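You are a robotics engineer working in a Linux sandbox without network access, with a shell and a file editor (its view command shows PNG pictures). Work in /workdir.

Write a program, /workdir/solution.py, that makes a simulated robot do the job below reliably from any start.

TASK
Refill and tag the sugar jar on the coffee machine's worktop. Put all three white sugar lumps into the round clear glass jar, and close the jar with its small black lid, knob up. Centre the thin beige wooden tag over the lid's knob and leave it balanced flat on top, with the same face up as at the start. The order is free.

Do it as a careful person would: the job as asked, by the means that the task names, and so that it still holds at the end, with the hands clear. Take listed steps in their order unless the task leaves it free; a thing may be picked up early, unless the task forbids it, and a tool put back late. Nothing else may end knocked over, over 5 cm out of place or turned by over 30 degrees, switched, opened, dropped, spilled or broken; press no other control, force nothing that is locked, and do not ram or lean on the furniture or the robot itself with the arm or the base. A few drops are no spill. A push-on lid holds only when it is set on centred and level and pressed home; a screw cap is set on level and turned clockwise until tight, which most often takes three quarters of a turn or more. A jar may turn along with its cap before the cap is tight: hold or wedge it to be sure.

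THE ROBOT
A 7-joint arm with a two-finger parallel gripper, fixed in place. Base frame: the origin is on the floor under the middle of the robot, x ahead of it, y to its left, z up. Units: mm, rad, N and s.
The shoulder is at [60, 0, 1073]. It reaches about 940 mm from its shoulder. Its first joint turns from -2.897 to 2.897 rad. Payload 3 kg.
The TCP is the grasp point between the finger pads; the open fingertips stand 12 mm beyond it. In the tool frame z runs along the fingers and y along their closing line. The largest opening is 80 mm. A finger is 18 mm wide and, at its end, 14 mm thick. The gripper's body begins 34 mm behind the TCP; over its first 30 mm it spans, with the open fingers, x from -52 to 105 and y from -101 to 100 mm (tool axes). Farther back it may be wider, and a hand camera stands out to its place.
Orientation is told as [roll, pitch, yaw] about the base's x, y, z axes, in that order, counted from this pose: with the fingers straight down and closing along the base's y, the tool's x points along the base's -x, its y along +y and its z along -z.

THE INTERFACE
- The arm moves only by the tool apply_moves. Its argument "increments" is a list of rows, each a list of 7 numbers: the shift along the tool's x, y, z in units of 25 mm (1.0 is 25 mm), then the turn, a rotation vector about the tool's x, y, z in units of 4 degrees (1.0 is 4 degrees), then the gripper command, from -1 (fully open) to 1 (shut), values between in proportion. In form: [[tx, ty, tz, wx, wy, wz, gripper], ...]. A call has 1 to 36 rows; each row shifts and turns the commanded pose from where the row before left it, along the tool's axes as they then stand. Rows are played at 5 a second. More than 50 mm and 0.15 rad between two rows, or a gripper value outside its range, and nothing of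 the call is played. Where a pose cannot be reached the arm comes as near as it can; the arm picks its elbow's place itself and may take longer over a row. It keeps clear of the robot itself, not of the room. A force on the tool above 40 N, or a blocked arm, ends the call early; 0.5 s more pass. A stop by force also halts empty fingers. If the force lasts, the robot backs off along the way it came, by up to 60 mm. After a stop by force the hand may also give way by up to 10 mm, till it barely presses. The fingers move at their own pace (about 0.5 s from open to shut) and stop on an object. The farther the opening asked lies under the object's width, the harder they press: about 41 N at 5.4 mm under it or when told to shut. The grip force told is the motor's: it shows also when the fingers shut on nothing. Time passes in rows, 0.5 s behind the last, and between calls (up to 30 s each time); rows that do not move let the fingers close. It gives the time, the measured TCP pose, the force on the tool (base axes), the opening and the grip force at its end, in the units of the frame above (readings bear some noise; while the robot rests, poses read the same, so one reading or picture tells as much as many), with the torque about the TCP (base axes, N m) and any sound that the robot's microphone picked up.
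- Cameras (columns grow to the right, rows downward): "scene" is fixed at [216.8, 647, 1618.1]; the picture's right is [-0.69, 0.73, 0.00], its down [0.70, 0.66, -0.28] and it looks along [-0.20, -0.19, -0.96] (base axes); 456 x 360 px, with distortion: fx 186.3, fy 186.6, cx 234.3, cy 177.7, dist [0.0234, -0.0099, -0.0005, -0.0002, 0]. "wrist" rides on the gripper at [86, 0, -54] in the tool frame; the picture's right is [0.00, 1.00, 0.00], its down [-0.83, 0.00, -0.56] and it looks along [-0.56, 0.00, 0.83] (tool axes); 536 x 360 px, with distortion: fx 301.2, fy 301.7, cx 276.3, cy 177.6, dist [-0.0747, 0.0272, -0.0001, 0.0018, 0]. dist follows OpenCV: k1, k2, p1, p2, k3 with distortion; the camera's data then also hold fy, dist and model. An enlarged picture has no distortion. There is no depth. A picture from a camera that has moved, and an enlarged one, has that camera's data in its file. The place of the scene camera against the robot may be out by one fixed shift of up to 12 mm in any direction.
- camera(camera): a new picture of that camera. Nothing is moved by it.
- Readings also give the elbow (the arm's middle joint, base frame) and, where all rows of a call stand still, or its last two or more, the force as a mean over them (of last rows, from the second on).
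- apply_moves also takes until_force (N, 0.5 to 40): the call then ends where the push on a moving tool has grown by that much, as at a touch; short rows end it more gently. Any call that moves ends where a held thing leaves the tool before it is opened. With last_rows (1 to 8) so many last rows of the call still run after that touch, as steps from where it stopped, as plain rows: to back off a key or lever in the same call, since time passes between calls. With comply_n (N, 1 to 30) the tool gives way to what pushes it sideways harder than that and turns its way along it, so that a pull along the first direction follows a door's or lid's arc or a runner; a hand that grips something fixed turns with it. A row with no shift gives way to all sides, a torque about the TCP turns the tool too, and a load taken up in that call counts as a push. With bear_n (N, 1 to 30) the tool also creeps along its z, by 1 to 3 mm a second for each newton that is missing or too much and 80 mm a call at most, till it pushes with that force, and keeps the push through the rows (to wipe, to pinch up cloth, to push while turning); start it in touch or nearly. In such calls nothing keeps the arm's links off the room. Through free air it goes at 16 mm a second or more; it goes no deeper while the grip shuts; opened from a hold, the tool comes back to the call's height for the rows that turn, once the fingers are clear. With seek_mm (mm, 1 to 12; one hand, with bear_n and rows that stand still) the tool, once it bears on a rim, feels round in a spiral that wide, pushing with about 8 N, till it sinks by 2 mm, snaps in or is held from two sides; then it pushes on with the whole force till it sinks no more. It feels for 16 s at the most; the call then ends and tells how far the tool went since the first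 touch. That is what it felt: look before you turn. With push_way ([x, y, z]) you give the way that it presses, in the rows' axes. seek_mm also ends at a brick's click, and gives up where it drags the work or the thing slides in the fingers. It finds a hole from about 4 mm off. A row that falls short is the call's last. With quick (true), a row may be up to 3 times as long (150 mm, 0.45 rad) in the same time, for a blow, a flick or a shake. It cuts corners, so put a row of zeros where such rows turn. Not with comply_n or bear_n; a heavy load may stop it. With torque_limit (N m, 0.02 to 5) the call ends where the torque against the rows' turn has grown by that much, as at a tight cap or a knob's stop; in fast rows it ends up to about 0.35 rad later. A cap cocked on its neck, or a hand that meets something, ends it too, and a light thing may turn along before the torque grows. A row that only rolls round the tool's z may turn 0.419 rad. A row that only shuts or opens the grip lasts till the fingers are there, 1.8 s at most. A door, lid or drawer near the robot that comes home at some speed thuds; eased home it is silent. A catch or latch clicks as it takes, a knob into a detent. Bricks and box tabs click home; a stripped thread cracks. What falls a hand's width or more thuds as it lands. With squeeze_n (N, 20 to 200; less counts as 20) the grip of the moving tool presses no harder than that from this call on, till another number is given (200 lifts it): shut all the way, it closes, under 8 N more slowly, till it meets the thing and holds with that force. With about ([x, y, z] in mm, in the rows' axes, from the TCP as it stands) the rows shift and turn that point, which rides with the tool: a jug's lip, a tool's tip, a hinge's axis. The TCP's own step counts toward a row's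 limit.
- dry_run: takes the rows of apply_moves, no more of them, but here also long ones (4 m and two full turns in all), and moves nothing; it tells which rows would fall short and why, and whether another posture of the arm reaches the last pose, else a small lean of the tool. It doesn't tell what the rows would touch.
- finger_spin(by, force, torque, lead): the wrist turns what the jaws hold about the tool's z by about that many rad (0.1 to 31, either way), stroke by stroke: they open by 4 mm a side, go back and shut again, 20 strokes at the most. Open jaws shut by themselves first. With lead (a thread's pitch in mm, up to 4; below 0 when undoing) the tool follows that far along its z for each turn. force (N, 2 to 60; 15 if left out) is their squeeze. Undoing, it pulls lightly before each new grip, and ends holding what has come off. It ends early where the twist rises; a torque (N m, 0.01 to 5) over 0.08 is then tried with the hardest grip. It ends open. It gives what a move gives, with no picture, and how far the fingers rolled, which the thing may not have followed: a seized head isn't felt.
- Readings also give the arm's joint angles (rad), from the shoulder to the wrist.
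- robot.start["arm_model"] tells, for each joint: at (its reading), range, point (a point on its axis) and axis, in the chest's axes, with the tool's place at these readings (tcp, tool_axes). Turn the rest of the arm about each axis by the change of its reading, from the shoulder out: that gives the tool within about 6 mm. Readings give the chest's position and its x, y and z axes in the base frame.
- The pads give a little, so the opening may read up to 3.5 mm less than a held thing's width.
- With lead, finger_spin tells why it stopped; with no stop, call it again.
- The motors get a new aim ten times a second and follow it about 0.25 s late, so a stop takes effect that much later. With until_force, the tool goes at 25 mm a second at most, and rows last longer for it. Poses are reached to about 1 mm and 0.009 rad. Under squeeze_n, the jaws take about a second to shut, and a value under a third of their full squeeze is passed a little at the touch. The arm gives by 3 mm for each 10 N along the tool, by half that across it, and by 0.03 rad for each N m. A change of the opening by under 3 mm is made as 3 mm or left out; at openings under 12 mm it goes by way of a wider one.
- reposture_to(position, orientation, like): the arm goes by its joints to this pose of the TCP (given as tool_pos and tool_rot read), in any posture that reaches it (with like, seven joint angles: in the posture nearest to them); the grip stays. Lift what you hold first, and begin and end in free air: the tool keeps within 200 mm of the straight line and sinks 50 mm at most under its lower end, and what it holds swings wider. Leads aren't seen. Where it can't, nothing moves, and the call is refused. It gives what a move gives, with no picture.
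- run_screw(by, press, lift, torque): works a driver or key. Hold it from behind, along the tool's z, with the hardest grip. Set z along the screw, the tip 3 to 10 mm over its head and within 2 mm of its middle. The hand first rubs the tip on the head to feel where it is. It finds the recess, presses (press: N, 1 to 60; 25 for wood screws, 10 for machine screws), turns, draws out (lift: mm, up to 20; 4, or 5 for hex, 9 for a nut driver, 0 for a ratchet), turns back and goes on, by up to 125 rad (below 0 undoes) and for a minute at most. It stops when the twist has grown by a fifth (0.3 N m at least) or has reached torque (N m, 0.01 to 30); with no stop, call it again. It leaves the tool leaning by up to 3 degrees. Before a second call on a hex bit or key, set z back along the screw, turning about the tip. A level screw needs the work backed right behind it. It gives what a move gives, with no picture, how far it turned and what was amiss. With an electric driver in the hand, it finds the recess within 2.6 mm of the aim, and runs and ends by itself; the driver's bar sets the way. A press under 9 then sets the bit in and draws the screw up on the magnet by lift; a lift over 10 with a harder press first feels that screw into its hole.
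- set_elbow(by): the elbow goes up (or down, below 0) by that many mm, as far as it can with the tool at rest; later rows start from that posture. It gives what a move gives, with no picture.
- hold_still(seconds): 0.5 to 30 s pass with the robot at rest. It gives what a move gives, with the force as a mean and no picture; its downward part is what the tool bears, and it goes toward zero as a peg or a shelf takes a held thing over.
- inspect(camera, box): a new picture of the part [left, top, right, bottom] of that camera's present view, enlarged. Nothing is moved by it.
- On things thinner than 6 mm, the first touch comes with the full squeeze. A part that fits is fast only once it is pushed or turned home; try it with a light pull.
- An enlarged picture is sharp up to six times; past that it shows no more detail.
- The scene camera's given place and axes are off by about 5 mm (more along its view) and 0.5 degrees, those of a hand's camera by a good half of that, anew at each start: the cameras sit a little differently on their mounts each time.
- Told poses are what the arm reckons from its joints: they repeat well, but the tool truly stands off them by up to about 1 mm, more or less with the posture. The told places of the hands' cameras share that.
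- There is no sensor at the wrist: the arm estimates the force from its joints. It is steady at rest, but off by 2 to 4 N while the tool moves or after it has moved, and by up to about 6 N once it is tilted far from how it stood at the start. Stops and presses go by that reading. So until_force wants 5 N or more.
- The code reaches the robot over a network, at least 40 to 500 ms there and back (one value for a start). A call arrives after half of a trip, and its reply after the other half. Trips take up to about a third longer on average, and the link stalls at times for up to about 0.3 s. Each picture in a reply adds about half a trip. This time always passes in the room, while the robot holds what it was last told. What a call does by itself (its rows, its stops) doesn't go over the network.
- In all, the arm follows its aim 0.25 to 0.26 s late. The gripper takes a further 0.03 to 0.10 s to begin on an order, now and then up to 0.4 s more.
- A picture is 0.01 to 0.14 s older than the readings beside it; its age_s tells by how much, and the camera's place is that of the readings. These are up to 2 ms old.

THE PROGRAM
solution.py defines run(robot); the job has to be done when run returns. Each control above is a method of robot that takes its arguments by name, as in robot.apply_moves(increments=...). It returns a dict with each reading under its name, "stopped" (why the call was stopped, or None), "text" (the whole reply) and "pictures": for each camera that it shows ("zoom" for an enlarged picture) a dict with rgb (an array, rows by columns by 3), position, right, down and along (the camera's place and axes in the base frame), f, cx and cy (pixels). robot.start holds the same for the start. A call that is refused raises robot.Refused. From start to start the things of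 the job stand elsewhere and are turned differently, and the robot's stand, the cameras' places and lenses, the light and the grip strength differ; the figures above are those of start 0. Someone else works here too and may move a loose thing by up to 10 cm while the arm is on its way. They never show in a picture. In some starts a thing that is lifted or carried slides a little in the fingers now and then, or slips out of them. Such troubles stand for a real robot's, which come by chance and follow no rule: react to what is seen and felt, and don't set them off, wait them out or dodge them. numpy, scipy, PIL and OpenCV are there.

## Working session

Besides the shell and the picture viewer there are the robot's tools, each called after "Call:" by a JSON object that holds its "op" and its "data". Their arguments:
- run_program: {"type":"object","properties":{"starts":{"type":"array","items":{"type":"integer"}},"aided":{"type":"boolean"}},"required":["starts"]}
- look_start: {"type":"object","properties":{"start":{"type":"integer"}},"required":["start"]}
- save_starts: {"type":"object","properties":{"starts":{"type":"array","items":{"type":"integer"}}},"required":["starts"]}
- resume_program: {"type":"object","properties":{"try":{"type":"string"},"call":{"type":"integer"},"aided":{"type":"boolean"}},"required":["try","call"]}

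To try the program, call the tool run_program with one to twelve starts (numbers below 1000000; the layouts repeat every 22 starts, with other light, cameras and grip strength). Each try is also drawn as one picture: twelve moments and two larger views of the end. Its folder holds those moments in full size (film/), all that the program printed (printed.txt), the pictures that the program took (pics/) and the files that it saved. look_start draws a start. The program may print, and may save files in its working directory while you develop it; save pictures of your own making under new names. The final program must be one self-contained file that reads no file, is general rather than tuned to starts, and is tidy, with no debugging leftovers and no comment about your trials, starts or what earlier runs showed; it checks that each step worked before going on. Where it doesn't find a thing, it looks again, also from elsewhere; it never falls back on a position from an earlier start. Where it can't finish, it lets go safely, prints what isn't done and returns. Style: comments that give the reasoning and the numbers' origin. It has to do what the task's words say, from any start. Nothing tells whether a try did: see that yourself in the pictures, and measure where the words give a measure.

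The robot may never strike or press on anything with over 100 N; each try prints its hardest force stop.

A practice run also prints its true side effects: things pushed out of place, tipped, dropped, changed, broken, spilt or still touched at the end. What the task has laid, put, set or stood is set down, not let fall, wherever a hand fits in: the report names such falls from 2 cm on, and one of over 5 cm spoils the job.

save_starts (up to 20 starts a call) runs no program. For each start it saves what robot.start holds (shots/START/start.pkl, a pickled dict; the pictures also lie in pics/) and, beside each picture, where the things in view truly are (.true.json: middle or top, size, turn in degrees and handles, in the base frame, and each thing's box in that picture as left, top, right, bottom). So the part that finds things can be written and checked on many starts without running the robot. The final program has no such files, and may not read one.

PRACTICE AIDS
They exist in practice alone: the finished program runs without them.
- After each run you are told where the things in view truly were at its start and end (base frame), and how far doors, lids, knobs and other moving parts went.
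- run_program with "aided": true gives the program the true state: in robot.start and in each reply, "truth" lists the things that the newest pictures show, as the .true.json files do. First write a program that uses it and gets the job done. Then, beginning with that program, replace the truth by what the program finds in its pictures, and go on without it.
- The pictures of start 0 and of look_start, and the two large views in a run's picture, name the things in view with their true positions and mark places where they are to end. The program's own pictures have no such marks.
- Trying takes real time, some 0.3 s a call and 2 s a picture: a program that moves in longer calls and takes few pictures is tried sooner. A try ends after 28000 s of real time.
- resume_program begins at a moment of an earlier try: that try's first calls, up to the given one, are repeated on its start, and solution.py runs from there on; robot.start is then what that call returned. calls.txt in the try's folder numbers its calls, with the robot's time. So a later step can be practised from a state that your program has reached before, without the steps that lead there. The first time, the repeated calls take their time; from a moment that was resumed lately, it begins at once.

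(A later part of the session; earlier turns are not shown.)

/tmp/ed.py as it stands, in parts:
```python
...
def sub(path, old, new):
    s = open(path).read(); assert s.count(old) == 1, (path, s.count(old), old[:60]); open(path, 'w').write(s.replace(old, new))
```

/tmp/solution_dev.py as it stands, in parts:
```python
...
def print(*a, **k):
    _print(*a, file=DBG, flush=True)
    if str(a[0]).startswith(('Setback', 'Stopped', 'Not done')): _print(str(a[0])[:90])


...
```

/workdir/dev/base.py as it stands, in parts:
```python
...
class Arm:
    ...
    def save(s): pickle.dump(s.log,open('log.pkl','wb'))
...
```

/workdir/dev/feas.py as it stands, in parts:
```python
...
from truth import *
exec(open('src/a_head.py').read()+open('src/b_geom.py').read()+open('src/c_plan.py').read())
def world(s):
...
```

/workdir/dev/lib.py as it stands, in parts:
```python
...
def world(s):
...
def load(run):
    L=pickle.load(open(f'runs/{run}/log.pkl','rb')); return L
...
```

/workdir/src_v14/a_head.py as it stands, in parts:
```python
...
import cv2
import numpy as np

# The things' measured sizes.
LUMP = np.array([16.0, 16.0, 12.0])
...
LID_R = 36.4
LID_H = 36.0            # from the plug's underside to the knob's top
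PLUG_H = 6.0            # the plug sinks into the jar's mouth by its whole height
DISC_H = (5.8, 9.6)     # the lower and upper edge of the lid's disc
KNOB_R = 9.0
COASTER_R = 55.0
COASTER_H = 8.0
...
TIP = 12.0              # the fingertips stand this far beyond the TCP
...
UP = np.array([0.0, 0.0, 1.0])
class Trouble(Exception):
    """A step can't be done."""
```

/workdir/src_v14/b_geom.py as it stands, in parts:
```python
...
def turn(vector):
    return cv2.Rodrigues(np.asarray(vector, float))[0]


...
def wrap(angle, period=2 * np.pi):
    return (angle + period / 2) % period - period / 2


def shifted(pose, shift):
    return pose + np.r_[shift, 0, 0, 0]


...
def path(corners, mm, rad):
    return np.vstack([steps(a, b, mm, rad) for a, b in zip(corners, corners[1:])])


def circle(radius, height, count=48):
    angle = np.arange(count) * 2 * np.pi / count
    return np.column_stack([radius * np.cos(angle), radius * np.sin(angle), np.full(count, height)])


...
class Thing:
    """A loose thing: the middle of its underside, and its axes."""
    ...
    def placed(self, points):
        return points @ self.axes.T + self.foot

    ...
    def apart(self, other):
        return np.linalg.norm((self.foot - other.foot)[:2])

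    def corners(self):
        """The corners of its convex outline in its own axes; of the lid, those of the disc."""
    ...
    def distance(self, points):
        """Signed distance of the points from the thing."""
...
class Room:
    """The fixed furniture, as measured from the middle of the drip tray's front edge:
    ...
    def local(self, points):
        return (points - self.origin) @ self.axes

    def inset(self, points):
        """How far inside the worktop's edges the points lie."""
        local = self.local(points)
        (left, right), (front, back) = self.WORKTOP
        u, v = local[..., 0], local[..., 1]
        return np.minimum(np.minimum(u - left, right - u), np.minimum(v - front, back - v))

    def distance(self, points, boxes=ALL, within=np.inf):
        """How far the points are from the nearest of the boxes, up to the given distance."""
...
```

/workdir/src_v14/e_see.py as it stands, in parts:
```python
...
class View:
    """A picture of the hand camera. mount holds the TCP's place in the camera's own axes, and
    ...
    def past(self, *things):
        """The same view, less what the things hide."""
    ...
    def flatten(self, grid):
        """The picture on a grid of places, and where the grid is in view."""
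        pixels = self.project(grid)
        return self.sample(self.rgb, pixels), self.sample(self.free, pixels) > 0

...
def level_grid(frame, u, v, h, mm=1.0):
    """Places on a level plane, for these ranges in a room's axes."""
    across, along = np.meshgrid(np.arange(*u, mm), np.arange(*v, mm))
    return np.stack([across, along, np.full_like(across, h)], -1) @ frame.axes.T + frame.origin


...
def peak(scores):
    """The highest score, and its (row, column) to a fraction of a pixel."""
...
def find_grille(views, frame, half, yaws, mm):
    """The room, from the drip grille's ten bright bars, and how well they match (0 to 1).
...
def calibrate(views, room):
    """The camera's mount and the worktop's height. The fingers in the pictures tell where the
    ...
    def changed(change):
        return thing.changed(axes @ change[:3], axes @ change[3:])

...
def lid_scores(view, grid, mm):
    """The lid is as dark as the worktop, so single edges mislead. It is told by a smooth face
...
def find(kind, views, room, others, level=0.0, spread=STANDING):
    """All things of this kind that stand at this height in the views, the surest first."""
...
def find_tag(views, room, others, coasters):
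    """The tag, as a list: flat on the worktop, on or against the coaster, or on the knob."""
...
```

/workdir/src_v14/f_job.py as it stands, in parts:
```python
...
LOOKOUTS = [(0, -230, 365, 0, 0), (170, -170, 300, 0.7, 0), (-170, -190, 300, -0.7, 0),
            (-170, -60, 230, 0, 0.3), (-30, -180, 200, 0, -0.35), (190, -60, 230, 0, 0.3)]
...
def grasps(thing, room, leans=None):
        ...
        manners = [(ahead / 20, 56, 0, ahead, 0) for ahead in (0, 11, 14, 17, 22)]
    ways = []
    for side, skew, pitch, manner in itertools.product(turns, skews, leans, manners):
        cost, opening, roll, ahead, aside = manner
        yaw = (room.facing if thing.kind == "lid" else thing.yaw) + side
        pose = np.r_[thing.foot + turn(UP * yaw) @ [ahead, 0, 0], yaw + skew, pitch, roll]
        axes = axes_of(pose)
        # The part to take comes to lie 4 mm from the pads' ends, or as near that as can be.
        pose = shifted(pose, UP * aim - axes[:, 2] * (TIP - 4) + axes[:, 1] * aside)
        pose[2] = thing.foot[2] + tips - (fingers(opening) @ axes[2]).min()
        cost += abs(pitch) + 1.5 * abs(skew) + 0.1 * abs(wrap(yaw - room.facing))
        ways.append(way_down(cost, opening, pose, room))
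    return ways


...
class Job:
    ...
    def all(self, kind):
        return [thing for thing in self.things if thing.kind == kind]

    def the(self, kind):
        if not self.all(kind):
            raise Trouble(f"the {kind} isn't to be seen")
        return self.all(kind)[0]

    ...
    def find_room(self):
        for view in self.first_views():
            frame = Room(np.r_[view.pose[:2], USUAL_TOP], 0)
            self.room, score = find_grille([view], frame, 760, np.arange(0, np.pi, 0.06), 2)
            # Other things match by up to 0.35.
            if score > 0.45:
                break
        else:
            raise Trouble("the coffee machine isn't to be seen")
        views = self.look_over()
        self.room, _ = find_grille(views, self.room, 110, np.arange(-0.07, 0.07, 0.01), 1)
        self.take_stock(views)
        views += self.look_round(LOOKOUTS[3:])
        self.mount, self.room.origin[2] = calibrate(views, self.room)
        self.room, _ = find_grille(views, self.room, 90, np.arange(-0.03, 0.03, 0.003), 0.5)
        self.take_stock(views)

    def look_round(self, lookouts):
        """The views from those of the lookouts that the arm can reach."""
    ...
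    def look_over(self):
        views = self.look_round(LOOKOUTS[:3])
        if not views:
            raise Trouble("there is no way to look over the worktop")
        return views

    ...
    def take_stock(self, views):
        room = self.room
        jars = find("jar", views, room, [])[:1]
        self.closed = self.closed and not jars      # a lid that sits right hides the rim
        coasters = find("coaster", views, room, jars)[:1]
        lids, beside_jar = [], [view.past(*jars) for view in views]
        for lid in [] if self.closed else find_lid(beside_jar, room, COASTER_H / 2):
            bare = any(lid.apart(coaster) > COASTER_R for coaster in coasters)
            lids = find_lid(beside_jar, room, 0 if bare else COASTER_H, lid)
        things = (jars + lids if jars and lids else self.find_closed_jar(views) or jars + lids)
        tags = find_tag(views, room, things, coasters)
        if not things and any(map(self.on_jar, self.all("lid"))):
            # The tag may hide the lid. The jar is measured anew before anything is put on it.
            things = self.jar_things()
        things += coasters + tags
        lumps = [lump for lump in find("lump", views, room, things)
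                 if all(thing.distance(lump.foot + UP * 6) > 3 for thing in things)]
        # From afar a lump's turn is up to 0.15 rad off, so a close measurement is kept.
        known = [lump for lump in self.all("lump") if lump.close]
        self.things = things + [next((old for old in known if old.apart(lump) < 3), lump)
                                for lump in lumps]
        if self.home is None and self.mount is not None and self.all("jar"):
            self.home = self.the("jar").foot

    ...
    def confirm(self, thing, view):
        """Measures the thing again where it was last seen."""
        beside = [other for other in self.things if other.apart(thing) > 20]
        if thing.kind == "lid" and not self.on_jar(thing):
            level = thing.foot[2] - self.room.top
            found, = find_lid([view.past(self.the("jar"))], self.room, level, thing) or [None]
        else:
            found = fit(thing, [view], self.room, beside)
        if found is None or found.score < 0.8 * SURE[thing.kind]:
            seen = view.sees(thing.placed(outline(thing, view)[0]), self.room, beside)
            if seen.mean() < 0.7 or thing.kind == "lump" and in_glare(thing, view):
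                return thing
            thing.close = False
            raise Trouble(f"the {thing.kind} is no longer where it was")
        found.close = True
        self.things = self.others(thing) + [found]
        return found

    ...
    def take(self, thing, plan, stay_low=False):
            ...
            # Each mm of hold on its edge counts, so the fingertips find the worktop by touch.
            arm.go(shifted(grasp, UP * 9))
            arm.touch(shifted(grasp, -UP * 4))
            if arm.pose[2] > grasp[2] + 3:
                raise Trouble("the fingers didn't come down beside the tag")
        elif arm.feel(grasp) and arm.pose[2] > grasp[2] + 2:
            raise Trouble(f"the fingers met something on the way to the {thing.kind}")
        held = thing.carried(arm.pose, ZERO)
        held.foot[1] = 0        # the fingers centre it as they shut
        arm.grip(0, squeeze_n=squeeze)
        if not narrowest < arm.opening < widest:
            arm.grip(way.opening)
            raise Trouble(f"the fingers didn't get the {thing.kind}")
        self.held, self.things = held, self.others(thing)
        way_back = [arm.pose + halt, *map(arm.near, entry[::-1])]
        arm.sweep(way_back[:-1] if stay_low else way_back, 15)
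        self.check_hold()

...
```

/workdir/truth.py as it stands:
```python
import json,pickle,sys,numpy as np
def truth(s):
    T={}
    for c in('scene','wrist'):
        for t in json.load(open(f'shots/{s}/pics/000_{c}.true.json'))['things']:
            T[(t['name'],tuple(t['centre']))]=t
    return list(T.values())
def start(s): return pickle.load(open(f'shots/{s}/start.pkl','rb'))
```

```bash
cd /workdir && ./mk.sh final; sed -n '/^def level_grid/,/^def outline/p' src/e_see.py
```

```text
def level_grid(frame, u, v, h, mm=1.0):
    """Places on a level plane, for these ranges in a room's axes."""
    across, along = np.meshgrid(np.arange(*u, mm), np.arange(*v, mm))
    return np.stack([across, along, np.full_like(across, h)], -1) @ frame.axes.T + frame.origin


def pattern_axes(half, mm, yaw):
    """The coordinates of a square pattern's pixels, turned by yaw."""
    x, y = np.meshgrid(*[np.arange(-(half // mm), half // mm + 1) * mm] * 2)
    return x * np.cos(yaw) + y * np.sin(yaw), y * np.cos(yaw) - x * np.sin(yaw)


def ripple(view, grid, fine, coarse):
    """The flattened picture's detail between two sizes (in pixels), whatever the light."""
    rgb, seen = view.flatten(grid)
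    bright = np.log(rgb.mean(2) + 20)
    detail = cv2.GaussianBlur(bright, (0, 0), fine) - cv2.GaussianBlur(bright, (0, 0), coarse)
    seen = cv2.erode(np.uint8(seen), np.ones((7, 7), np.uint8)) > 0
    return detail * seen, seen


def peak(scores):
    """The highest score, and its (row, column) to a fraction of a pixel."""
    place = np.array(np.unravel_index(scores.argmax(), scores.shape))
    exact = place.astype(float)
    for axis, step in enumerate(np.eye(2, dtype=int)):
        if 0 < place[axis] < scores.shape[axis] - 1:
            before, top, after = (scores[tuple(place + k * step)] for k in (-1, 0, 1))
            exact[axis] += (before - after) / min(2 * (before - 2 * top + after), -1e-9)
    return scores.max(), exact


def find_grille(views, frame, half, yaws, mm):
    """The room, from the drip grille's ten bright bars, and how well they match (0 to 1).
    The search covers a square about the frame's origin, and these turns from its axes."""
    # The bars are 100 mm long and 11 mm apart; their middle lies 64.5 mm from the tray's front.
    grid = level_grid(frame, (-half, half), (64.5 - half, 64.5 + half), 20.5, mm)
    image = sum(ripple(view, grid, 0.7, 5 / mm)[0].clip(-0.25, 0.25) for view in views)
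    # A faint chequer keeps the parts out of view from matching.
    image += np.float32(np.indices(image.shape).sum(0) % 2 - 0.5) * 0.03
    best = (0, None, 0)
    for yaw in yaws:
        u, v = pattern_axes(70, mm, yaw)
        bars = -np.cos(v * 2 * np.pi / 11) * (np.abs(u) < 50) * (np.abs(v) < 55)
        score, place = peak(cv2.matchTemplate(image, np.float32(bars - bars.mean()),
                                              cv2.TM_CCORR_NORMED))
        if score > best[0]:
            best = (score, place + 70 // mm, yaw)
    score, (row, column), yaw = best
    middle = frame.at(column * mm - half, row * mm + 64.5 - half, 0)
    room = Room(middle, frame.yaw + yaw)
    if room.axes[:, 1] @ middle < 0:    # the wall is on the side away from the robot
        room = Room(middle, room.yaw + np.pi)
    return Room(room.at(0, -64.5, 0), wrap(room.yaw)), score


def solve(misfit, values, spread, scale):
    """Least squares from these values on. Each value is taken to lie within about its spread of
    zero, and misfits well over scale count for little."""
    for _ in range(4):
        miss = misfit(values)
        slope = np.column_stack([misfit(values + step) - miss
                                 for step in np.diag(spread) / 100]) * 100
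        weighted = slope.T / (1 + (miss / scale) ** 2)
        values = values - spread * np.linalg.solve(weighted @ slope + np.eye(len(values)),
                                                   weighted @ miss + values / spread)
    return values


def speckle_pairs(views, room, reach):
    """For each two views, the rays on which both see the same patches of the worktop."""
    grid = level_grid(room, (-285, 340), (-185, 150), 0)
    flat = [ripple(view, grid, 1.2, 8) for view in views]
    half, edge = 20, 20 + reach
    pairs = []
    for i, j in itertools.combinations(range(len(views)), 2):
        matches = []
        for row, column in itertools.product(*(range(edge, n - edge, 25) for n in grid.shape[:2])):
            small = np.s_[row - half:row + half + 1, column - half:column + half + 1]
            large = np.s_[row - edge:row + edge + 1, column - edge:column + edge + 1]
            # Strong contrast comes from things that stand above the worktop.
            if (flat[i][1][small].all() and flat[j][1][large].all()
                    and np.abs(flat[i][0][small]).max() < 0.7):
                score, place = peak(cv2.matchTemplate(flat[j][0][large], flat[i][0][small],
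                                                      cv2.TM_CCOEFF_NORMED))
                if score > 0.8 and np.abs(place - reach).max() < reach - 0.5:
                    here = grid[row, column]
                    matches.append((here, here + room.axes[:, :2] @ (place[::-1] - reach)))
        if matches:
            pairs.append([(view, view.rays(view.project(places))) for view, places
                          in zip((views[i], views[j]), np.swapaxes(matches, 0, 1))])
    return pairs


def find_tcp(view, room):
    """The TCP's place in the camera's own axes, from the fingers in the picture, as a list."""
    pads = Thing("pads", view.pose[:3], axes_of(view.pose))
    points, ways = outline(pads, view)
    _, normals = in_picture(pads, points, ways, view)
    # The camera may sit farther off its told place than a fit draws, so all shifts are tried.
    shifts = np.array(list(itertools.product(np.arange(-18, 19, 1.5), repeat=3)))
    pixels = view.project(pads.placed(points) + shifts[:, None])
    pale, dark = (view.sample(view.grey, pixels + normals * px) + 20 for px in (5, -5))
    best = shifts[np.log(pale / dark).clip(max=0.5).mean(1).argmax()]
    pads = fit(pads.changed(best), [view], room, [], np.array([5, 5, 5, 0.003, 0.0002, 0.0002]),
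               pads.axes)
    return [(pads.foot - view.place) @ view.axes] if pads.score > 0.9 else []


def calibrate(views, room):
    """The camera's mount and the worktop's height. The fingers in the pictures tell where the
    camera sits; its turn and the height are those at which the views agree on the speckle."""
    seen = [place for view in views for place in find_tcp(view, room)]
    if not seen:
        raise Trouble("the fingers aren't to be seen")
    tcp = np.median(seen, axis=0)

    def remount(values):
        for view in views:
            view.remount(np.r_[tcp, values[:3]])

    def on_top(view, rays, top):
        rays = rays @ view.axes.T
        return (view.place + rays * (top - view.place[2]) / rays[:, 2:])[:, :2].ravel()

    def misfit(values):
        remount(values)
        top = room.top + values[3]
        # A view's patches share the error of its told pose, so each counts as if 6 mm unsure.
        return np.concatenate([on_top(*a, top) - on_top(*b, top) for a, b in pairs]) / 6

    values = np.zeros(4)
    for reach in (12, 4):
        remount(values)
        pairs = speckle_pairs(views, Room(room.at(0, 0, values[3]), room.yaw), reach)
        if sum(len(pair[0][1]) for pair in pairs) < 60:
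            raise Trouble("the views of the worktop don't agree")
        values = solve(misfit, values, np.array([0.004, 0.004, 0.004, 20]), reach / 20)
    remount(values)
    return np.r_[tcp, values[:3]], room.top + values[3]


def outline(thing, view):
```

```bash
cd /workdir && cat > dev/runviews.py <<'E'
# views from a run's saved pictures (TCP from the told camera)
import json
from PIL import Image
def run_view(path,opening=80,mount=None):
    pic=json.load(open(path[:-4]+'.json')); pic['rgb']=np.array(Image.open(path).convert('RGB'))
    C=np.column_stack([pic[a] for a in('right','down','along')])
    M=np.column_stack([[0,1,0],[-.8269,0,-.5624],[-.5624,0,.8269]])
    U,_,Vt=np.linalg.svd(C@M.T); A=U@Vt; tcp=np.array(pic['position'])-A@[86,0,-54]
    B=A@FINGERS_DOWN  # = Rz Ry(-p) Rx(..)
    yaw=np.arctan2(B[1,0],B[0,0]); R=FINGERS_DOWN@turn(-UP*yaw)@A
    pose=np.r_[tcp,yaw,np.arctan2(-R[2,0],R[0,0]),np.arctan2(-R[1,2],R[1,1])]
    return View(pic,pose,opening,mount)
E
cat > /tmp/g200.py <<'E'
exec(open('dev/lib.py').read()); exec(open('dev/runviews.py').read())
P=sorted(glob.glob('runs/062_start200/pics/*wrist.png'))
V=[run_view(p) for p in P[:8]]
for v in V[:2]:
    r,s=find_grille([v],Room(np.r_[v.pose[:2],USUAL_TOP],0),760,np.arange(0,np.pi,.06),2); print(r.origin,np.degrees(r.yaw),s)
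for vs in (V[2:5],V[2:3],V[3:4],V[4:5]):
    r2,s=find_grille(vs,r,110,np.arange(-.07,.07,.01),1); print(len(vs),r2.origin,np.degrees(r2.yaw),s)
r2,s=find_grille(V[2:5],r,110,np.arange(-.07,.07,.01),1)
m,r2.origin[2]=calibrate(V[2:8],r2); print(m,r2.top)
r3,s=find_grille(V[2:8],r2,90,np.arange(-.03,.03,.003),.5); print(r3.origin,np.degrees(r3.yaw),s)
tr=Room([650,0,915],-np.pi/2); g=level_grid(tr,(-110,110),(-60,160),23,1)
ims=[cv2.resize(v.flatten(g)[0].clip(0,160)*1.5,None,fx=1,fy=1) for v in V]
Image.fromarray(np.hstack(ims).astype(np.uint8)).save('/tmp/m.png')
E
python3 /tmp/g200.py
```

```text
[651.17  -8.79 915.  ] -90.61858395959155 0.48333582
[652.69  -1.2  915.  ] -90.61858395959155 0.529031
3 [690.1   -7.92 915.  ] -86.60787939367579 0.17018408
1 [650.87  -4.79 915.  ] -90.04562616446073 0.567462
1 [654.9   -2.37 915.  ] -90.04562616446073 0.73108125
1 [648.34  -6.09 915.  ] -90.04562616446073 0.662273
[-3.85 39.49 92.3   0.    0.   -0.  ] 916.167821898078
[673.41  -1.7  916.17] -88.32675277906826 0.55859494
```

```bash
cd /workdir && cat > dev/grilles.py <<'E'
exec(open('dev/lib.py').read()); exec(open('dev/runviews.py').read())
part=int(sys.argv[1]); runs=[r for r in sorted(glob.glob('runs/0*_start*')) if int(r[5:8])>=30]; seen=set(); out=[]
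for r in runs:
    s=int(r.split('start')[1]); P=sorted(glob.glob(r+'/pics/*wrist.png'))
    if s in seen or len(P)<15: continue
    seen.add(s)
    if s%2!=part: continue
    tr,_=world(s); V=[run_view(p) for p in P[:22]]; W=[]
    for u,v,h,yaw,pitch in LOOKOUTS:
        W+=[x for x in V[1:] if np.linalg.norm(tr.local(x.pose[:3])-[u,v,h])<45 and abs(wrap(x.pose[3]-tr.facing-yaw))<.15 and abs(x.pose[4]-pitch)<.05][:1]
    O=[x for x in W if abs(x.pose[4])<.1]
    if not O: continue
    def e(f): return np.r_[tr.local(f[0].origin)[:2],np.degrees(wrap(f[0].yaw-tr.yaw)),f[1]]
    r0=Room(tr.at(6,-11,0),tr.yaw+.03)
    old=e(find_grille(O,r0,110,np.arange(-.07,.07,.01),1))
    each=[find_grille([x],r0,110,np.arange(-.07,.07,.01),1) for x in O]; best=max(each,key=lambda f:f[1]); room=Room(best[0].origin,best[0].yaw)
    try: m,room.origin[2]=calibrate(W,room)
    except Trouble as t: print(r,t); continue
    fin=e(find_grille(W,room,100,np.arange(-.03,.03,.003),.5))
    out.append((s,old,e(best),fin,[e(f) for f in each])); pickle.dump(out,open(f'/tmp/gr{part}.pkl','wb'))
E
(timeout 570 python3 dev/grilles.py 0 > /tmp/gr0.txt 2>&1 &); timeout 570 python3 dev/grilles.py 1 > /tmp/gr1.txt 2>&1; sleep 3; cat /tmp/gr0.txt /tmp/gr1.txt | tail; python3 - <<'E'
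import pickle,numpy as np
np.set_printoptions(precision=2,suppress=True,linewidth=200)
o=pickle.load(open('/tmp/gr0.pkl','rb'))+pickle.load(open('/tmp/gr1.pkl','rb')); print(len(o))
for k,n in((1,'old sum'),(2,'best single'),(3,'final')):
    a=np.array([x[k] for x in o]); print(n,'min',a.min(0),'max',a.max(0),'score pct',np.percentile(a[:,3],[5,50]))
print([(x[0],x[1]) for x in o if x[1][3]<.45 or abs(x[1][1])>8])
print([(x[0],y) for x in o for y in x[4] if abs(y[1])>8])
E
```

```text
108
old sum min [ -8.36 -16.27  -1.15   0.14] max [45.05 17.17  1.72  0.86] score pct [0.4  0.76]
best single min [-6.44 -7.81 -0.57  0.66] max [9.47 6.9  0.57 0.85] score pct [0.71 0.78]
final min [-2.55 -3.19 -0.34  0.7 ] max [2.3  2.35 0.17 0.85] score pct [0.74 0.8 ]
[(104, array([-6.25, -8.53,  0.  ,  0.47])), (120, array([-3.29,  1.59,  1.15,  0.42])), (138, array([ 0.89, 15.94, -0.57,  0.39])), (22, array([-1.14,  8.64,  0.57,  0.64])), (164, array([10.39,  5.57, -1.15,  0.38])), (172, array([ -8.36, -11.18,  -0.57,   0.36])), (188, array([  1.74, -16.27,   0.  ,   0.41])), (198, array([-0.44, -8.18,  0.  ,  0.77])), (200, array([ 45.05, -12.04,   1.72,   0.16])), (105, array([  1.12, -13.34,   0.  ,   0.18])), (157, array([ -1.35, -10.83,   0.57,   0.66])), (165, array([ 2.7 , 17.17,  1.15,  0.14])), (169, array([-0.84, 14.93, -0.57,  0.59])), (195, array([5.27, 8.24, 0.  , 0.58])), (201, array([ 1.13, 16.94,  0.57,  0.56]))]
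[(110, array([-2.77, -8.64,  0.  ,  0.51])), (22, array([-0.28,  9.22,  0.  ,  0.57])), (22, array([ 6.59, 10.08,  0.  ,  0.68])), (164, array([0.3 , 8.01, 0.  , 0.74])), (186, array([ 0.86, -8.8 ,  0.  ,  0.64])), (186, array([ -4.97, -17.89,  -0.57,   0.69])), (198, array([ 0.75, -8.76,  0.  ,  0.65])), (198, array([-5.96, -8.9 ,  0.  ,  0.68])), (153, array([1.17, 8.11, 0.  , 0.68])), (169, array([ -2.56, -19.87,  -0.57,   0.69])), (195, array([-2.03,  8.62, -0.57,  0.5 ])), (195, array([ 5.79,  9.64, -0.57,  0.57]))]
```

```bash
cd /workdir && python3 - <<'E'
exec(open('/tmp/ed.py').read())
sub('src/f_job.py','''        views = self.look_over()
        self.room, _ = find_grille(views, self.room, 110, np.arange(-0.07, 0.07, 0.01), 1)
        self.take_stock(views)
        views += self.look_round(LOOKOUTS[3:])
        self.mount, self.room.origin[2] = calibrate(views, self.room)
        self.room, _ = find_grille(views, self.room, 90, np.arange(-0.03, 0.03, 0.003), 0.5)
        self.take_stock(views)
''','''        if not any(self.measure_room() for _ in range(3)):
            raise Trouble("the views don't agree on the coffee machine's place")

    def measure_room(self):
        """Calibrates the camera and measures the room closely. Returns whether that is sure."""
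        views = self.look_over()
        # Till the camera is calibrated, its views may lie half a bar apart: the clearest counts.
        matches = [find_grille([view], self.room, 110, np.arange(-0.07, 0.07, 0.01), 1)
                   for view in views]
        self.room, _ = max(matches, key=lambda match: match[1])
        self.take_stock(views)
        views += self.look_round(LOOKOUTS[3:])
        self.mount, self.room.origin[2] = calibrate(views, self.room)
        self.room, score = find_grille(views, self.room, 100, np.arange(-0.03, 0.03, 0.003), 0.5)
        self.take_stock(views)
        return score > 0.62     # the right place matches by 0.7 or more, one two bars off by 0.56
''')
E
awk 'length>100' src/*.py; python3 dev/mont.py 062_start197 150 330; sed -n '/^def outline/,/^def held_lid_marks/p' src/e_see.py
```

```text
32
def outline(thing, view):
    """Points on the thing's outline in this view and the outline's way there, in its own axes."""
    if thing.kind == "jar":
        points = circle(RIM_R, RIM_H, 72)
        return points, np.cross(UP, points) / RIM_R
    if thing.kind == "pads":
        # Where each dark pad meets its pale finger: along the finger, and across the pad's heel.
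        ends = np.array([[[7.7, 9.7, 9], [8.8, 9.7, -4.5]], [[7.5, 8.1, -6.1], [-7.5, 8.1, -6.1]]])
        ends = ends + [0, view.opening / 2, 0]
        ends = np.vstack([ends, ends * [1, -1, 1]])
        return (np.vstack([np.linspace(a, b, 14) for a, b in ends]),
                np.repeat(ends[:, 1] - ends[:, 0], 14, axis=0) / 15)
    corners = thing.corners()
    pixels = view.project(thing.placed(corners))
    order = cv2.convexHull(np.float32(pixels), returnPoints=False)[:, 0]
    points, ways = [], []
    for a, b in zip(order, np.roll(order, -1)):
        count = int(np.clip(np.linalg.norm(pixels[b] - pixels[a]) / 3, 1, 20))
        way = corners[b] - corners[a]
        points += [corners[a] + way * share for share in np.linspace(0.05, 0.95, count + 2)[1:-1]]
        ways += [way / max(np.linalg.norm(way), 1e-9)] * count
    return np.array(points), np.array(ways)


def in_picture(thing, points, ways, view):
    """The pixels of such points, and the outline's outward normals there."""
    pixels = view.project(thing.placed(points))
    normals = (view.project(thing.placed(points + ways * 0.1)) - pixels)[:, ::-1] * [1, -1]
    normals /= np.linalg.norm(normals, axis=1)[:, None] + 1e-9
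    return pixels, normals * np.sign(((pixels - pixels.mean(0)) * normals).sum(1))[:, None]


def beige(rgb):
    """High for the tag alone: yellower than glass and glare, and greener than the cork coaster."""
    return np.minimum(rgb @ np.float32([1, 0.4, -1.2]), rgb @ np.float32([-2.2, 3.3, 1.2])).clip(0)


def find_edges(thing, view, reach, room, others):
    """Looks across the thing's outline, up to reach mm either way, for its edge.
    Returns, for each point in view: the point, the edge's pixel, the normal and the contrast."""
    points, ways = outline(thing, view)
    places = thing.placed(points)
    seen = view.sees(places, room, others) | (thing.kind == "pads")
    if seen.sum() < 5:
        return None
    pixels, normals = in_picture(thing, points, ways, view)
    points, pixels, normals = points[seen], pixels[seen], normals[seen]
    scale = view.focus[0] / np.linalg.norm(places.mean(0) - view.place)     # pixels to the mm
    if thing.kind == "jar":
        # The bead shows as a bright line 3.5 mm wide.
        width = max(1.4 * scale, 1.0)
        x = np.arange(-int(width * 12), int(width * 12) + 1) / 4 / width
        kernel = (1 - x * x) * np.exp(-x * x / 2)
    else:
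        x = np.arange(-12, 13) / 4
        kernel = x * np.exp(-x * x / 2) * (1 if thing.kind in ("lid", "pads") else -1)
    kernel = (kernel - kernel.mean()) / np.abs(kernel).sum() * 2
    count = int(max(reach * scale, 1.5) * 4)
    offsets = np.arange(-count - len(x) // 2, count + len(x) // 2 + 1) / 4
    lines = pixels[:, None] + normals[:, None] * offsets[:, None]
    profile = view.sample(view.grey, lines)
    if thing.kind == "tag":
        # The root makes light of a side in the shade.
        profile = 14 * np.sqrt(beige(view.sample(view.rgb, lines)) + 5) - 30
    windows = np.lib.stride_tricks.sliding_window_view(profile, len(x), axis=1)
    response = windows @ kernel
    best = response.argmax(1)
    rows = np.arange(len(best))
    contrast = response[rows, best] / (windows.mean(2)[rows, best] + 20)
    contrast[(best == 0) | (best == 2 * count)] = 0
    return points, pixels + normals * (best - count)[:, None] / 4, normals, contrast


# How far a thing that stands flat may be off its guess: shifts along, and turns about, three axes.
STANDING = np.array([6, 6, 0.02, 0.0002, 0.0002, 0.3])
LEANING = np.array([6, 6, 4, 0.1, 0.1, 0.3])    # the same for a tag on or against the coaster


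def fit(thing, views, room, others, spread=STANDING, axes=np.eye(3)):
    """The thing moved until its outline lies on the edges in the pictures, with its score."""
    # The contrast that counts as an edge.
    least = {"jar": 0.1, "lid": 0.15, "tag": 0.15}.get(thing.kind, 0.25)
    if thing.size is None:      # a turn of a round thing doesn't show
        spread = np.r_[spread[:5], 0.0002]

    def changed(change):
        return thing.changed(axes @ change[:3], axes @ change[3:])

    def misses(change):
        now = changed(change)
        return [((view.project(now.placed(points)) - pixels) * normals).sum(1)
                for view, points, pixels, normals, _ in marks]

    def misfit(change):
        return np.concatenate([miss * (mark[4] > least)
                               for miss, mark in zip(misses(change), marks)])

    change = np.zeros(6)
    for span in (6, 3, 1.5, 0.8):
        marks = [(view, find_edges(changed(change), view, span, room, others)) for view in views]
        marks = [(view, *found) for view, found in marks if found]
        if not marks:
            return None
        change = solve(misfit, change, spread, 0.3 + span / 2)
    found = changed(change)
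    # A box needs most of its outline in view; of a round thing, an arc tells enough.
    needed = 0.3 if thing.size is None else 0.6
    shares = []
    for miss, (view, points, *_, contrast) in zip(misses(change), marks):
        near = 1.0 + 0.4 * view.focus[0] / np.linalg.norm(found.foot - view.place)
        hits = np.sum((np.abs(miss) < near) & (contrast > least))
        shares.append(hits / max(len(points), needed * len(outline(found, view)[0])))
    # Glare may spoil a view, so the better half of the views tells the score.
    found.score = np.mean(sorted(shares)[len(shares) // 2:])
    return found


def lid_scores(view, grid, mm):
    """The lid is as dark as the worktop, so single edges mislead. It is told by a smooth face
    within a round edge: for each place, the edge's steepness over the face's, as a logarithm."""
    rgb, seen = view.flatten(grid)
    seen = cv2.erode(np.float32(seen), np.ones((5, 5), np.uint8))
    image = cv2.GaussianBlur(np.log(rgb + 20), (0, 0), 1.2 / mm)
    along_u, along_v = (cv2.Sobel(image, -1, *way) / 8 / mm for way in ((1, 0), (0, 1)))
    u, v = pattern_axes(40, mm, 0)
    radius = np.hypot(u, v)
    edge = np.clip(1 - np.abs(radius - LID_R) / mm, 0, 1)
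    face = np.abs(radius - 25) < 8

    def total(values, pattern):
        return cv2.filter2D(np.float32(values * seen), -1, np.float32(pattern / pattern.sum()),
                            borderType=cv2.BORDER_CONSTANT)

    def steepness(slope):
        # The limits keep the grain, and a short piece of a bright edge, from counting for much.
        return np.log(np.sqrt((slope ** 2).mean(2)).clip(max=0.05) + 0.002)

    outer = np.mean([total(steepness(along_u * np.cos(way) + along_v * np.sin(way)),
                           edge * (np.abs(wrap(np.arctan2(v, u) - way, np.pi)) < np.pi / 16))
                     for way in np.arange(8) * np.pi / 8], axis=0)
    inner = total(steepness(np.hypot(along_u, along_v) * 0.7), face)
    edge_seen, face_seen = total(1, edge).clip(0.01), total(1, face).clip(0.01)
    dark = total(rgb.mean(2), face) < 90 * face_seen
    return (outer / edge_seen - inner / face_seen) * (dark & (edge_seen > 0.6) & (face_seen > 0.6))


def find_lid(views, room, level, near=None):
    """The lid, standing at this height anywhere or else within 10 mm of a thing, as a list."""
    ranges, mm = [(-330, 385), (-230, 300)], 1.5
    if near is not None:
        ranges, mm = [(middle - 52, middle + 52) for middle in room.local(near.foot)[:2]], 0.75
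    grid = level_grid(room, *ranges, level + DISC_H[1], mm)
    scores = np.max([lid_scores(view, grid, mm) for view in views], axis=0)
    feet = grid - UP * (level + DISC_H[1])
    scores *= (room.inset(feet) > 0) & (room.distance(feet) > 15)
    if near is not None:
        scores *= np.linalg.norm((feet - near.foot)[..., :2], axis=2) < 10
    score, (row, column) = peak(scores)
    lid = Thing("lid", room.at(ranges[0][0] + column * mm, ranges[1][0] + row * mm, level))
    lid.score = score
    # The lid scores from 1.0 to 1.7, other things up to 0.8.
    return [lid] if score > 0.92 else []


def held_lid_marks(lid, view):
```

View /tmp/m.png

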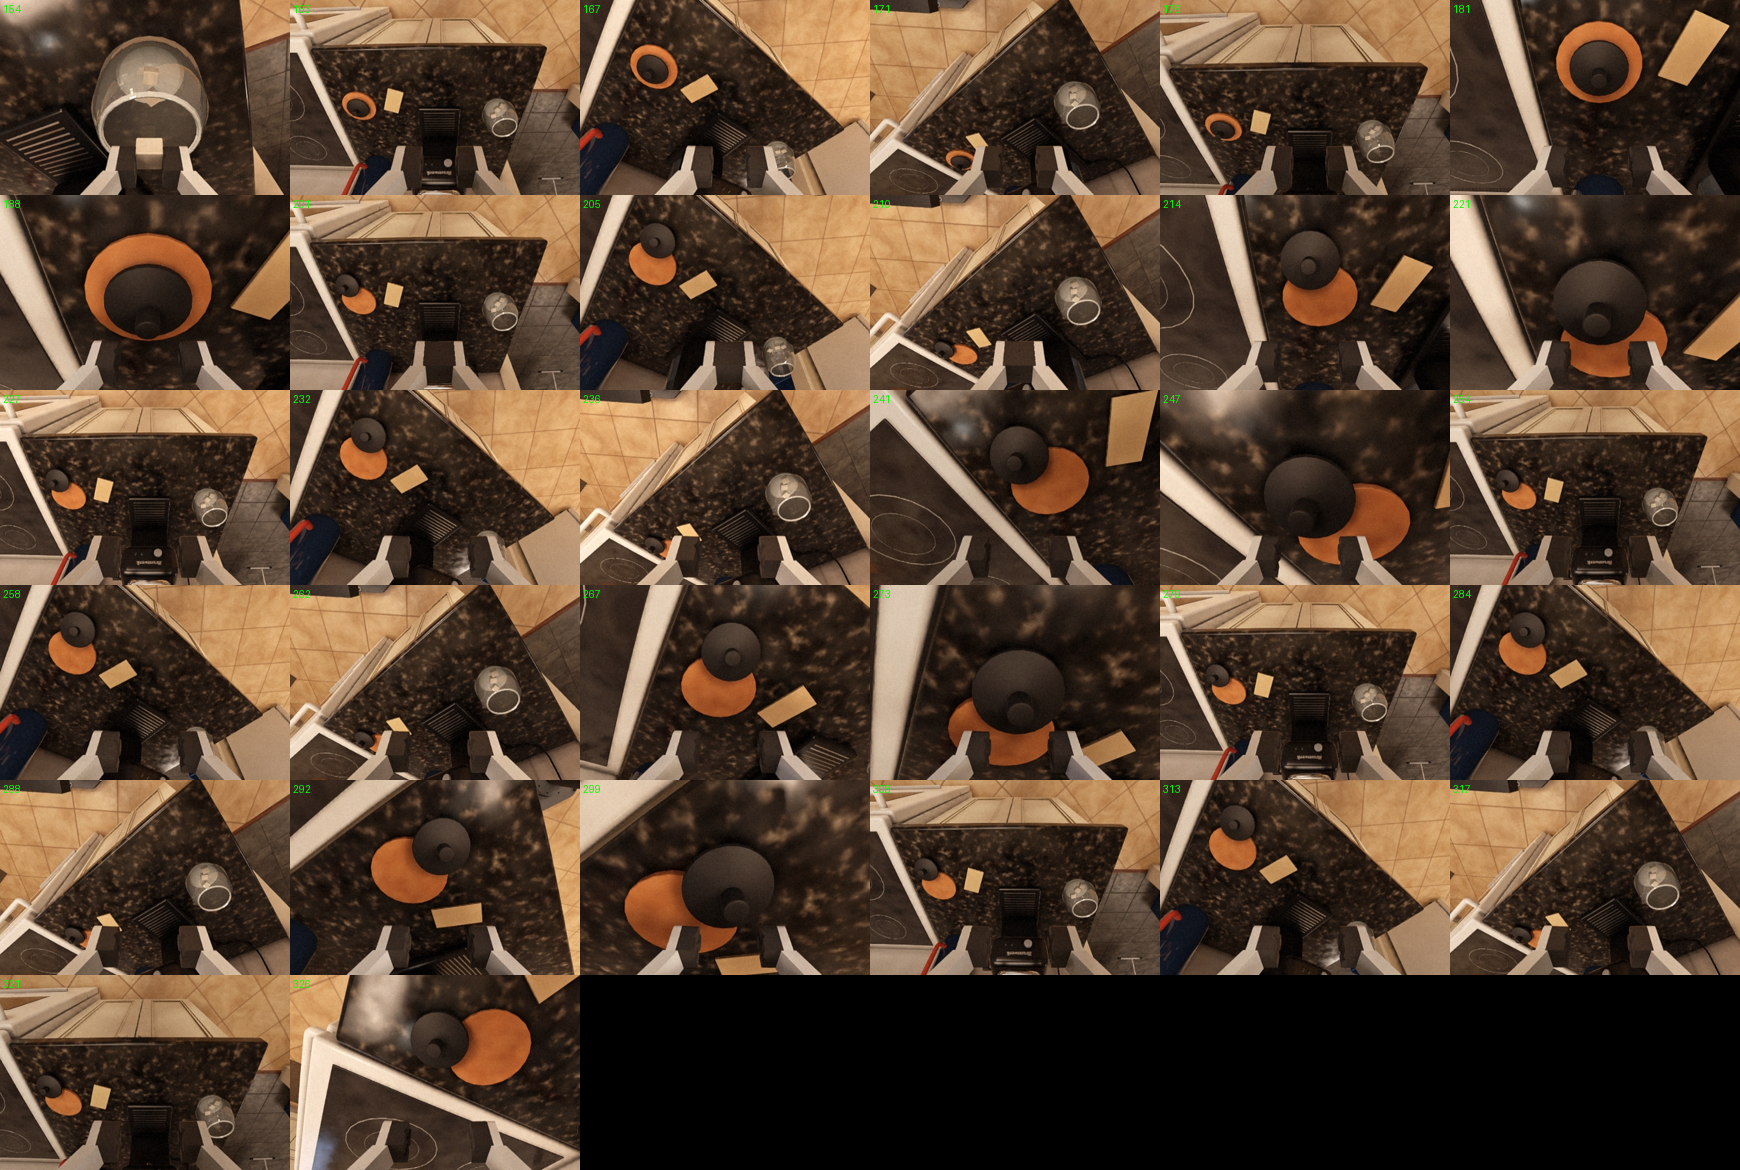

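```bash
cd /workdir && python3 - <<'E'
exec(open('/tmp/ed.py').read())
s=open('src/e_see.py').read()
a=s.index('def find_lid(views'); b=s.index('def held_lid_marks')
new='''def best_lid(views, feet, mm, axes, allowed):
    """The lid with these axes at the best of the allowed places on a grid, as a list."""
    scores = np.max([lid_scores(view, feet + axes[:, 2] * DISC_H[1], mm) for view in views], axis=0)
    score, place = peak(scores * allowed)
    lid = Thing("lid", feet[0, 0] + place @ ([feet[1, 0], feet[0, 1]] - feet[0, 0]), axes)
    lid.score = score
    # The lid scores from 1.0 to 1.7, other things up to 0.8.
    return [lid] if score > 0.92 else []


def find_lid(views, room, level):
    """The lid, standing anywhere at about this height, as a list."""
    feet = level_grid(room, (-330, 385), (-230, 300), level, 1.5)
    return best_lid(views, feet, 1.5, np.eye(3),
                    (room.inset(feet) > 0) & (room.distance(feet) > 15))


def resting_lid(place, room, flats):
    """How the lid rests at this place, on the worktop and on any of the flat things there:
    its plug lies on the plane that clears them all and is the lowest at its middle."""
    middle = np.r_[place[:2], room.top]
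    under = np.vstack([circle(radius, 1) for radius in np.linspace(1, PLUG_R, 20)])
    heights = np.zeros(len(under))
    for flat in flats:
        heights = np.maximum(heights, flat.corners()[:, 2].max()
                             * (flat.distance(middle + under) < 0))
    x, y, height = linprog(UP, -under, -heights, bounds=(None, None)).x
    return Thing("lid", middle + UP * height, turn([y, -x, 0]))


def measure_lid(lid, views, room, flats):
    """The lid within 10 mm of its place, as a list. Having slipped, it may lean on a flat thing;
    since at its edge a few mm decide how, the planes of the places round it are tried too."""
    square = level_grid(Room(np.zeros(3), room.yaw), (-52, 52), (-52, 52), 0, 0.75)
    found = []
    for shift in np.vstack([np.zeros(3), circle(3, 0, 4)]):
        guess = resting_lid(lid.foot + shift, room, flats)
        feet = guess.placed(square)
        found += best_lid(views, feet, 0.75, guess.axes,
                          np.linalg.norm((feet - lid.foot)[..., :2], axis=2) < 10)
    return sorted(found, key=lambda lid: -lid.score)[:1]


'''
open('src/e_see.py','w').write(s[:a]+new+s[b:])
sub('src/a_head.py','import numpy as np\n','import numpy as np\nfrom scipy.optimize import linprog\n')
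sub('src/a_head.py',"PLUG_H = 6.0            # the plug sinks into the jar's mouth by its whole height\n","PLUG_R = 28.0\nPLUG_H = 6.0            # the plug sinks into the jar's mouth by its whole height\n")
sub('src/f_job.py','''        coasters = find("coaster", views, room, jars)[:1]
''','''        coasters = find("coaster", views, room, jars)[:1] or self.all("coaster")
''')
sub('src/f_job.py','''            bare = any(lid.apart(coaster) > COASTER_R for coaster in coasters)
            lids = find_lid(beside_jar, room, 0 if bare else COASTER_H, lid)
''','''            # A coaster that doesn't show, or a tag that no longer does, is under the lid.
            coasters = coasters or [Thing("coaster", np.r_[lid.foot[:2], room.top])]
            lids = measure_lid(lid, beside_jar, room, coasters + self.all("tag"))
            covered = [tag for tag in self.all("tag") if tag.distance(lid.foot) < LID_R]
''')
sub('src/f_job.py','''        lids, beside_jar = [], [view.past(*jars) for view in views]
''','''        lids, covered, beside_jar = [], [], [view.past(*jars) for view in views]
''')
sub('src/f_job.py','''        tags = find_tag(views, room, things, coasters)
''','''        tags = find_tag(views, room, things, coasters) or covered
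''')
sub('src/f_job.py','''            level = thing.foot[2] - self.room.top
            found, = find_lid([view.past(self.the("jar"))], self.room, level, thing) or [None]
''','''            flats = self.all("coaster") + self.all("tag")
            found, = measure_lid(thing, [view.past(self.the("jar"))], self.room, flats) or [None]
''')
sub('src/f_job.py','''        pose = shifted(pose, UP * aim - axes[:, 2] * (TIP - 4) + axes[:, 1] * aside)
''','''        pose = shifted(pose, thing.axes[:, 2] * aim - axes[:, 2] * (TIP - 4) + axes[:, 1] * aside)
''')
sub('src/f_job.py','''        held.foot[1] = 0        # the fingers centre it as they shut
''','''        held.foot[1] = 0        # the fingers centre it as they shut ...
        if thing.kind == "lid":     # ... and set its knob upright between them
            held = held.changed(0, (held.axes[1, 2], 0, 0))
''')
E
awk 'length>100' src/*.py; sed -n '/^def find_tag/,$p' src/e_see.py; cat > /tmp/l197.py <<'E'
exec(open('dev/lib.py').read()); exec(open('dev/runviews.py').read())
tr,T=world(197); P=sorted(glob.glob('runs/062_start197/pics/*wrist.png')); V=[run_view(p) for p in P[:22]]; W=[]
for u,v,h,yaw,pitch in LOOKOUTS:
    W+=[x for x in V[1:] if np.linalg.norm(tr.local(x.pose[:3])-[u,v,h])<45 and abs(wrap(x.pose[3]-tr.facing-yaw))<.15 and abs(x.pose[4]-pitch)<.05][:1]
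room=Room(tr.origin,tr.yaw); m,room.origin[2]=calibrate(W,room)
class R: pass
r=R(); r.start=start(21); j=Job(r); j.room=room; j.mount=m
G=lambda n,o=36: run_view(f'runs/062_start197/pics/{n:03d}_wrist.png',o,m)
def sh(t): return f'{t.kind} {t.foot+t.axes[:,2]*18} tilt {np.degrees(t.tilt):.1f} s {t.score:.2f}'
for S,C in (((163,167,171),(181,188)),((201,205,210),(214,221)),((227,232,236),(241,247)),((253,258,262),(267,273)),((279,284,288),(292,299))):
    t0=time.time(); j.take_stock([G(n) for n in S]); print([t.kind for t in j.things],sh(j.the('lid')),f'{time.time()-t0:.1f}s')
    for n in C:
        t0=time.time()
        try: print('  ',n,sh(j.confirm(j.the('lid'),G(n))),f'{time.time()-t0:.1f}s')
        except Trouble as e: print('  ',n,e)
E
python3 /tmp/l197.py
```

```text
def find_tag(views, room, others, coasters):
    """The tag, as a list: flat on the worktop, on or against the coaster, or on the knob."""
    def near_coaster(tags, mm):
        return tags and any(coaster.apart(tags[0]) < mm for coaster in coasters)

    tags = find("tag", views, room, others)
    if not tags or near_coaster(tags, COASTER_R + TAG[0] / 2):
        tags = find("tag", views, room, others, COASTER_H / 2, LEANING) or tags
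    if near_coaster(tags, COASTER_R - 2):   # with its middle inside the rim, it lies flat
        tags = find("tag", views, room, others, COASTER_H) or tags
    return (tags or find("tag", views, room, [], KNOB_H))[:1]


['jar', 'lid', 'coaster', 'tag'] lid [607.02 310.51 941.77] tilt 0.0 s 1.26 4.9s
   181 lid [607.14 310.89 941.77] tilt 0.0 s 1.40 0.2s
   188 lid [608.59 311.93 941.77] tilt 0.0 s 1.31 0.2s
['jar', 'lid', 'coaster', 'tag'] lid [573.49 254.33 939.77] tilt 11.8 s 1.51 4.4s
   214 lid [573.02 254.57 939.5 ] tilt 13.8 s 1.47 0.2s
   221 lid [573.2  254.48 939.57] tilt 12.9 s 1.25 0.2s
['jar', 'lid', 'coaster', 'tag'] lid [573.65 254.05 939.83] tilt 11.8 s 1.45 5.0s
   241 lid [573.31 255.17 939.88] tilt 12.2 s 1.39 0.3s
   247 lid [572.63 255.18 939.84] tilt 12.2 s 1.24 0.3sTraceback (most recent call last):
  File "/tmp/l197.py", line 11, in <module>
    t0=time.time(); j.take_stock([G(n) for n in S]); print([t.kind for t in j.things],sh(j.the('lid')),f'{time.time()-t0:.1f}s')
                                  ~^^^
  File "/tmp/l197.py", line 8, in <lambda>
    G=lambda n,o=36: run_view(f'runs/062_start197/pics/{n:03d}_wrist.png',o,m)
                     ~~~~~~~~^^^^^^^^^^^^^^^^^^^^^^^^^^^^^^^^^^^^^^^^^^^^^^^^^
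  File "<string>", line 5, in run_view
FileNotFoundError: [Errno 2] No such file or directory: 'runs/062_start197/pics/253_wrist.json'
```

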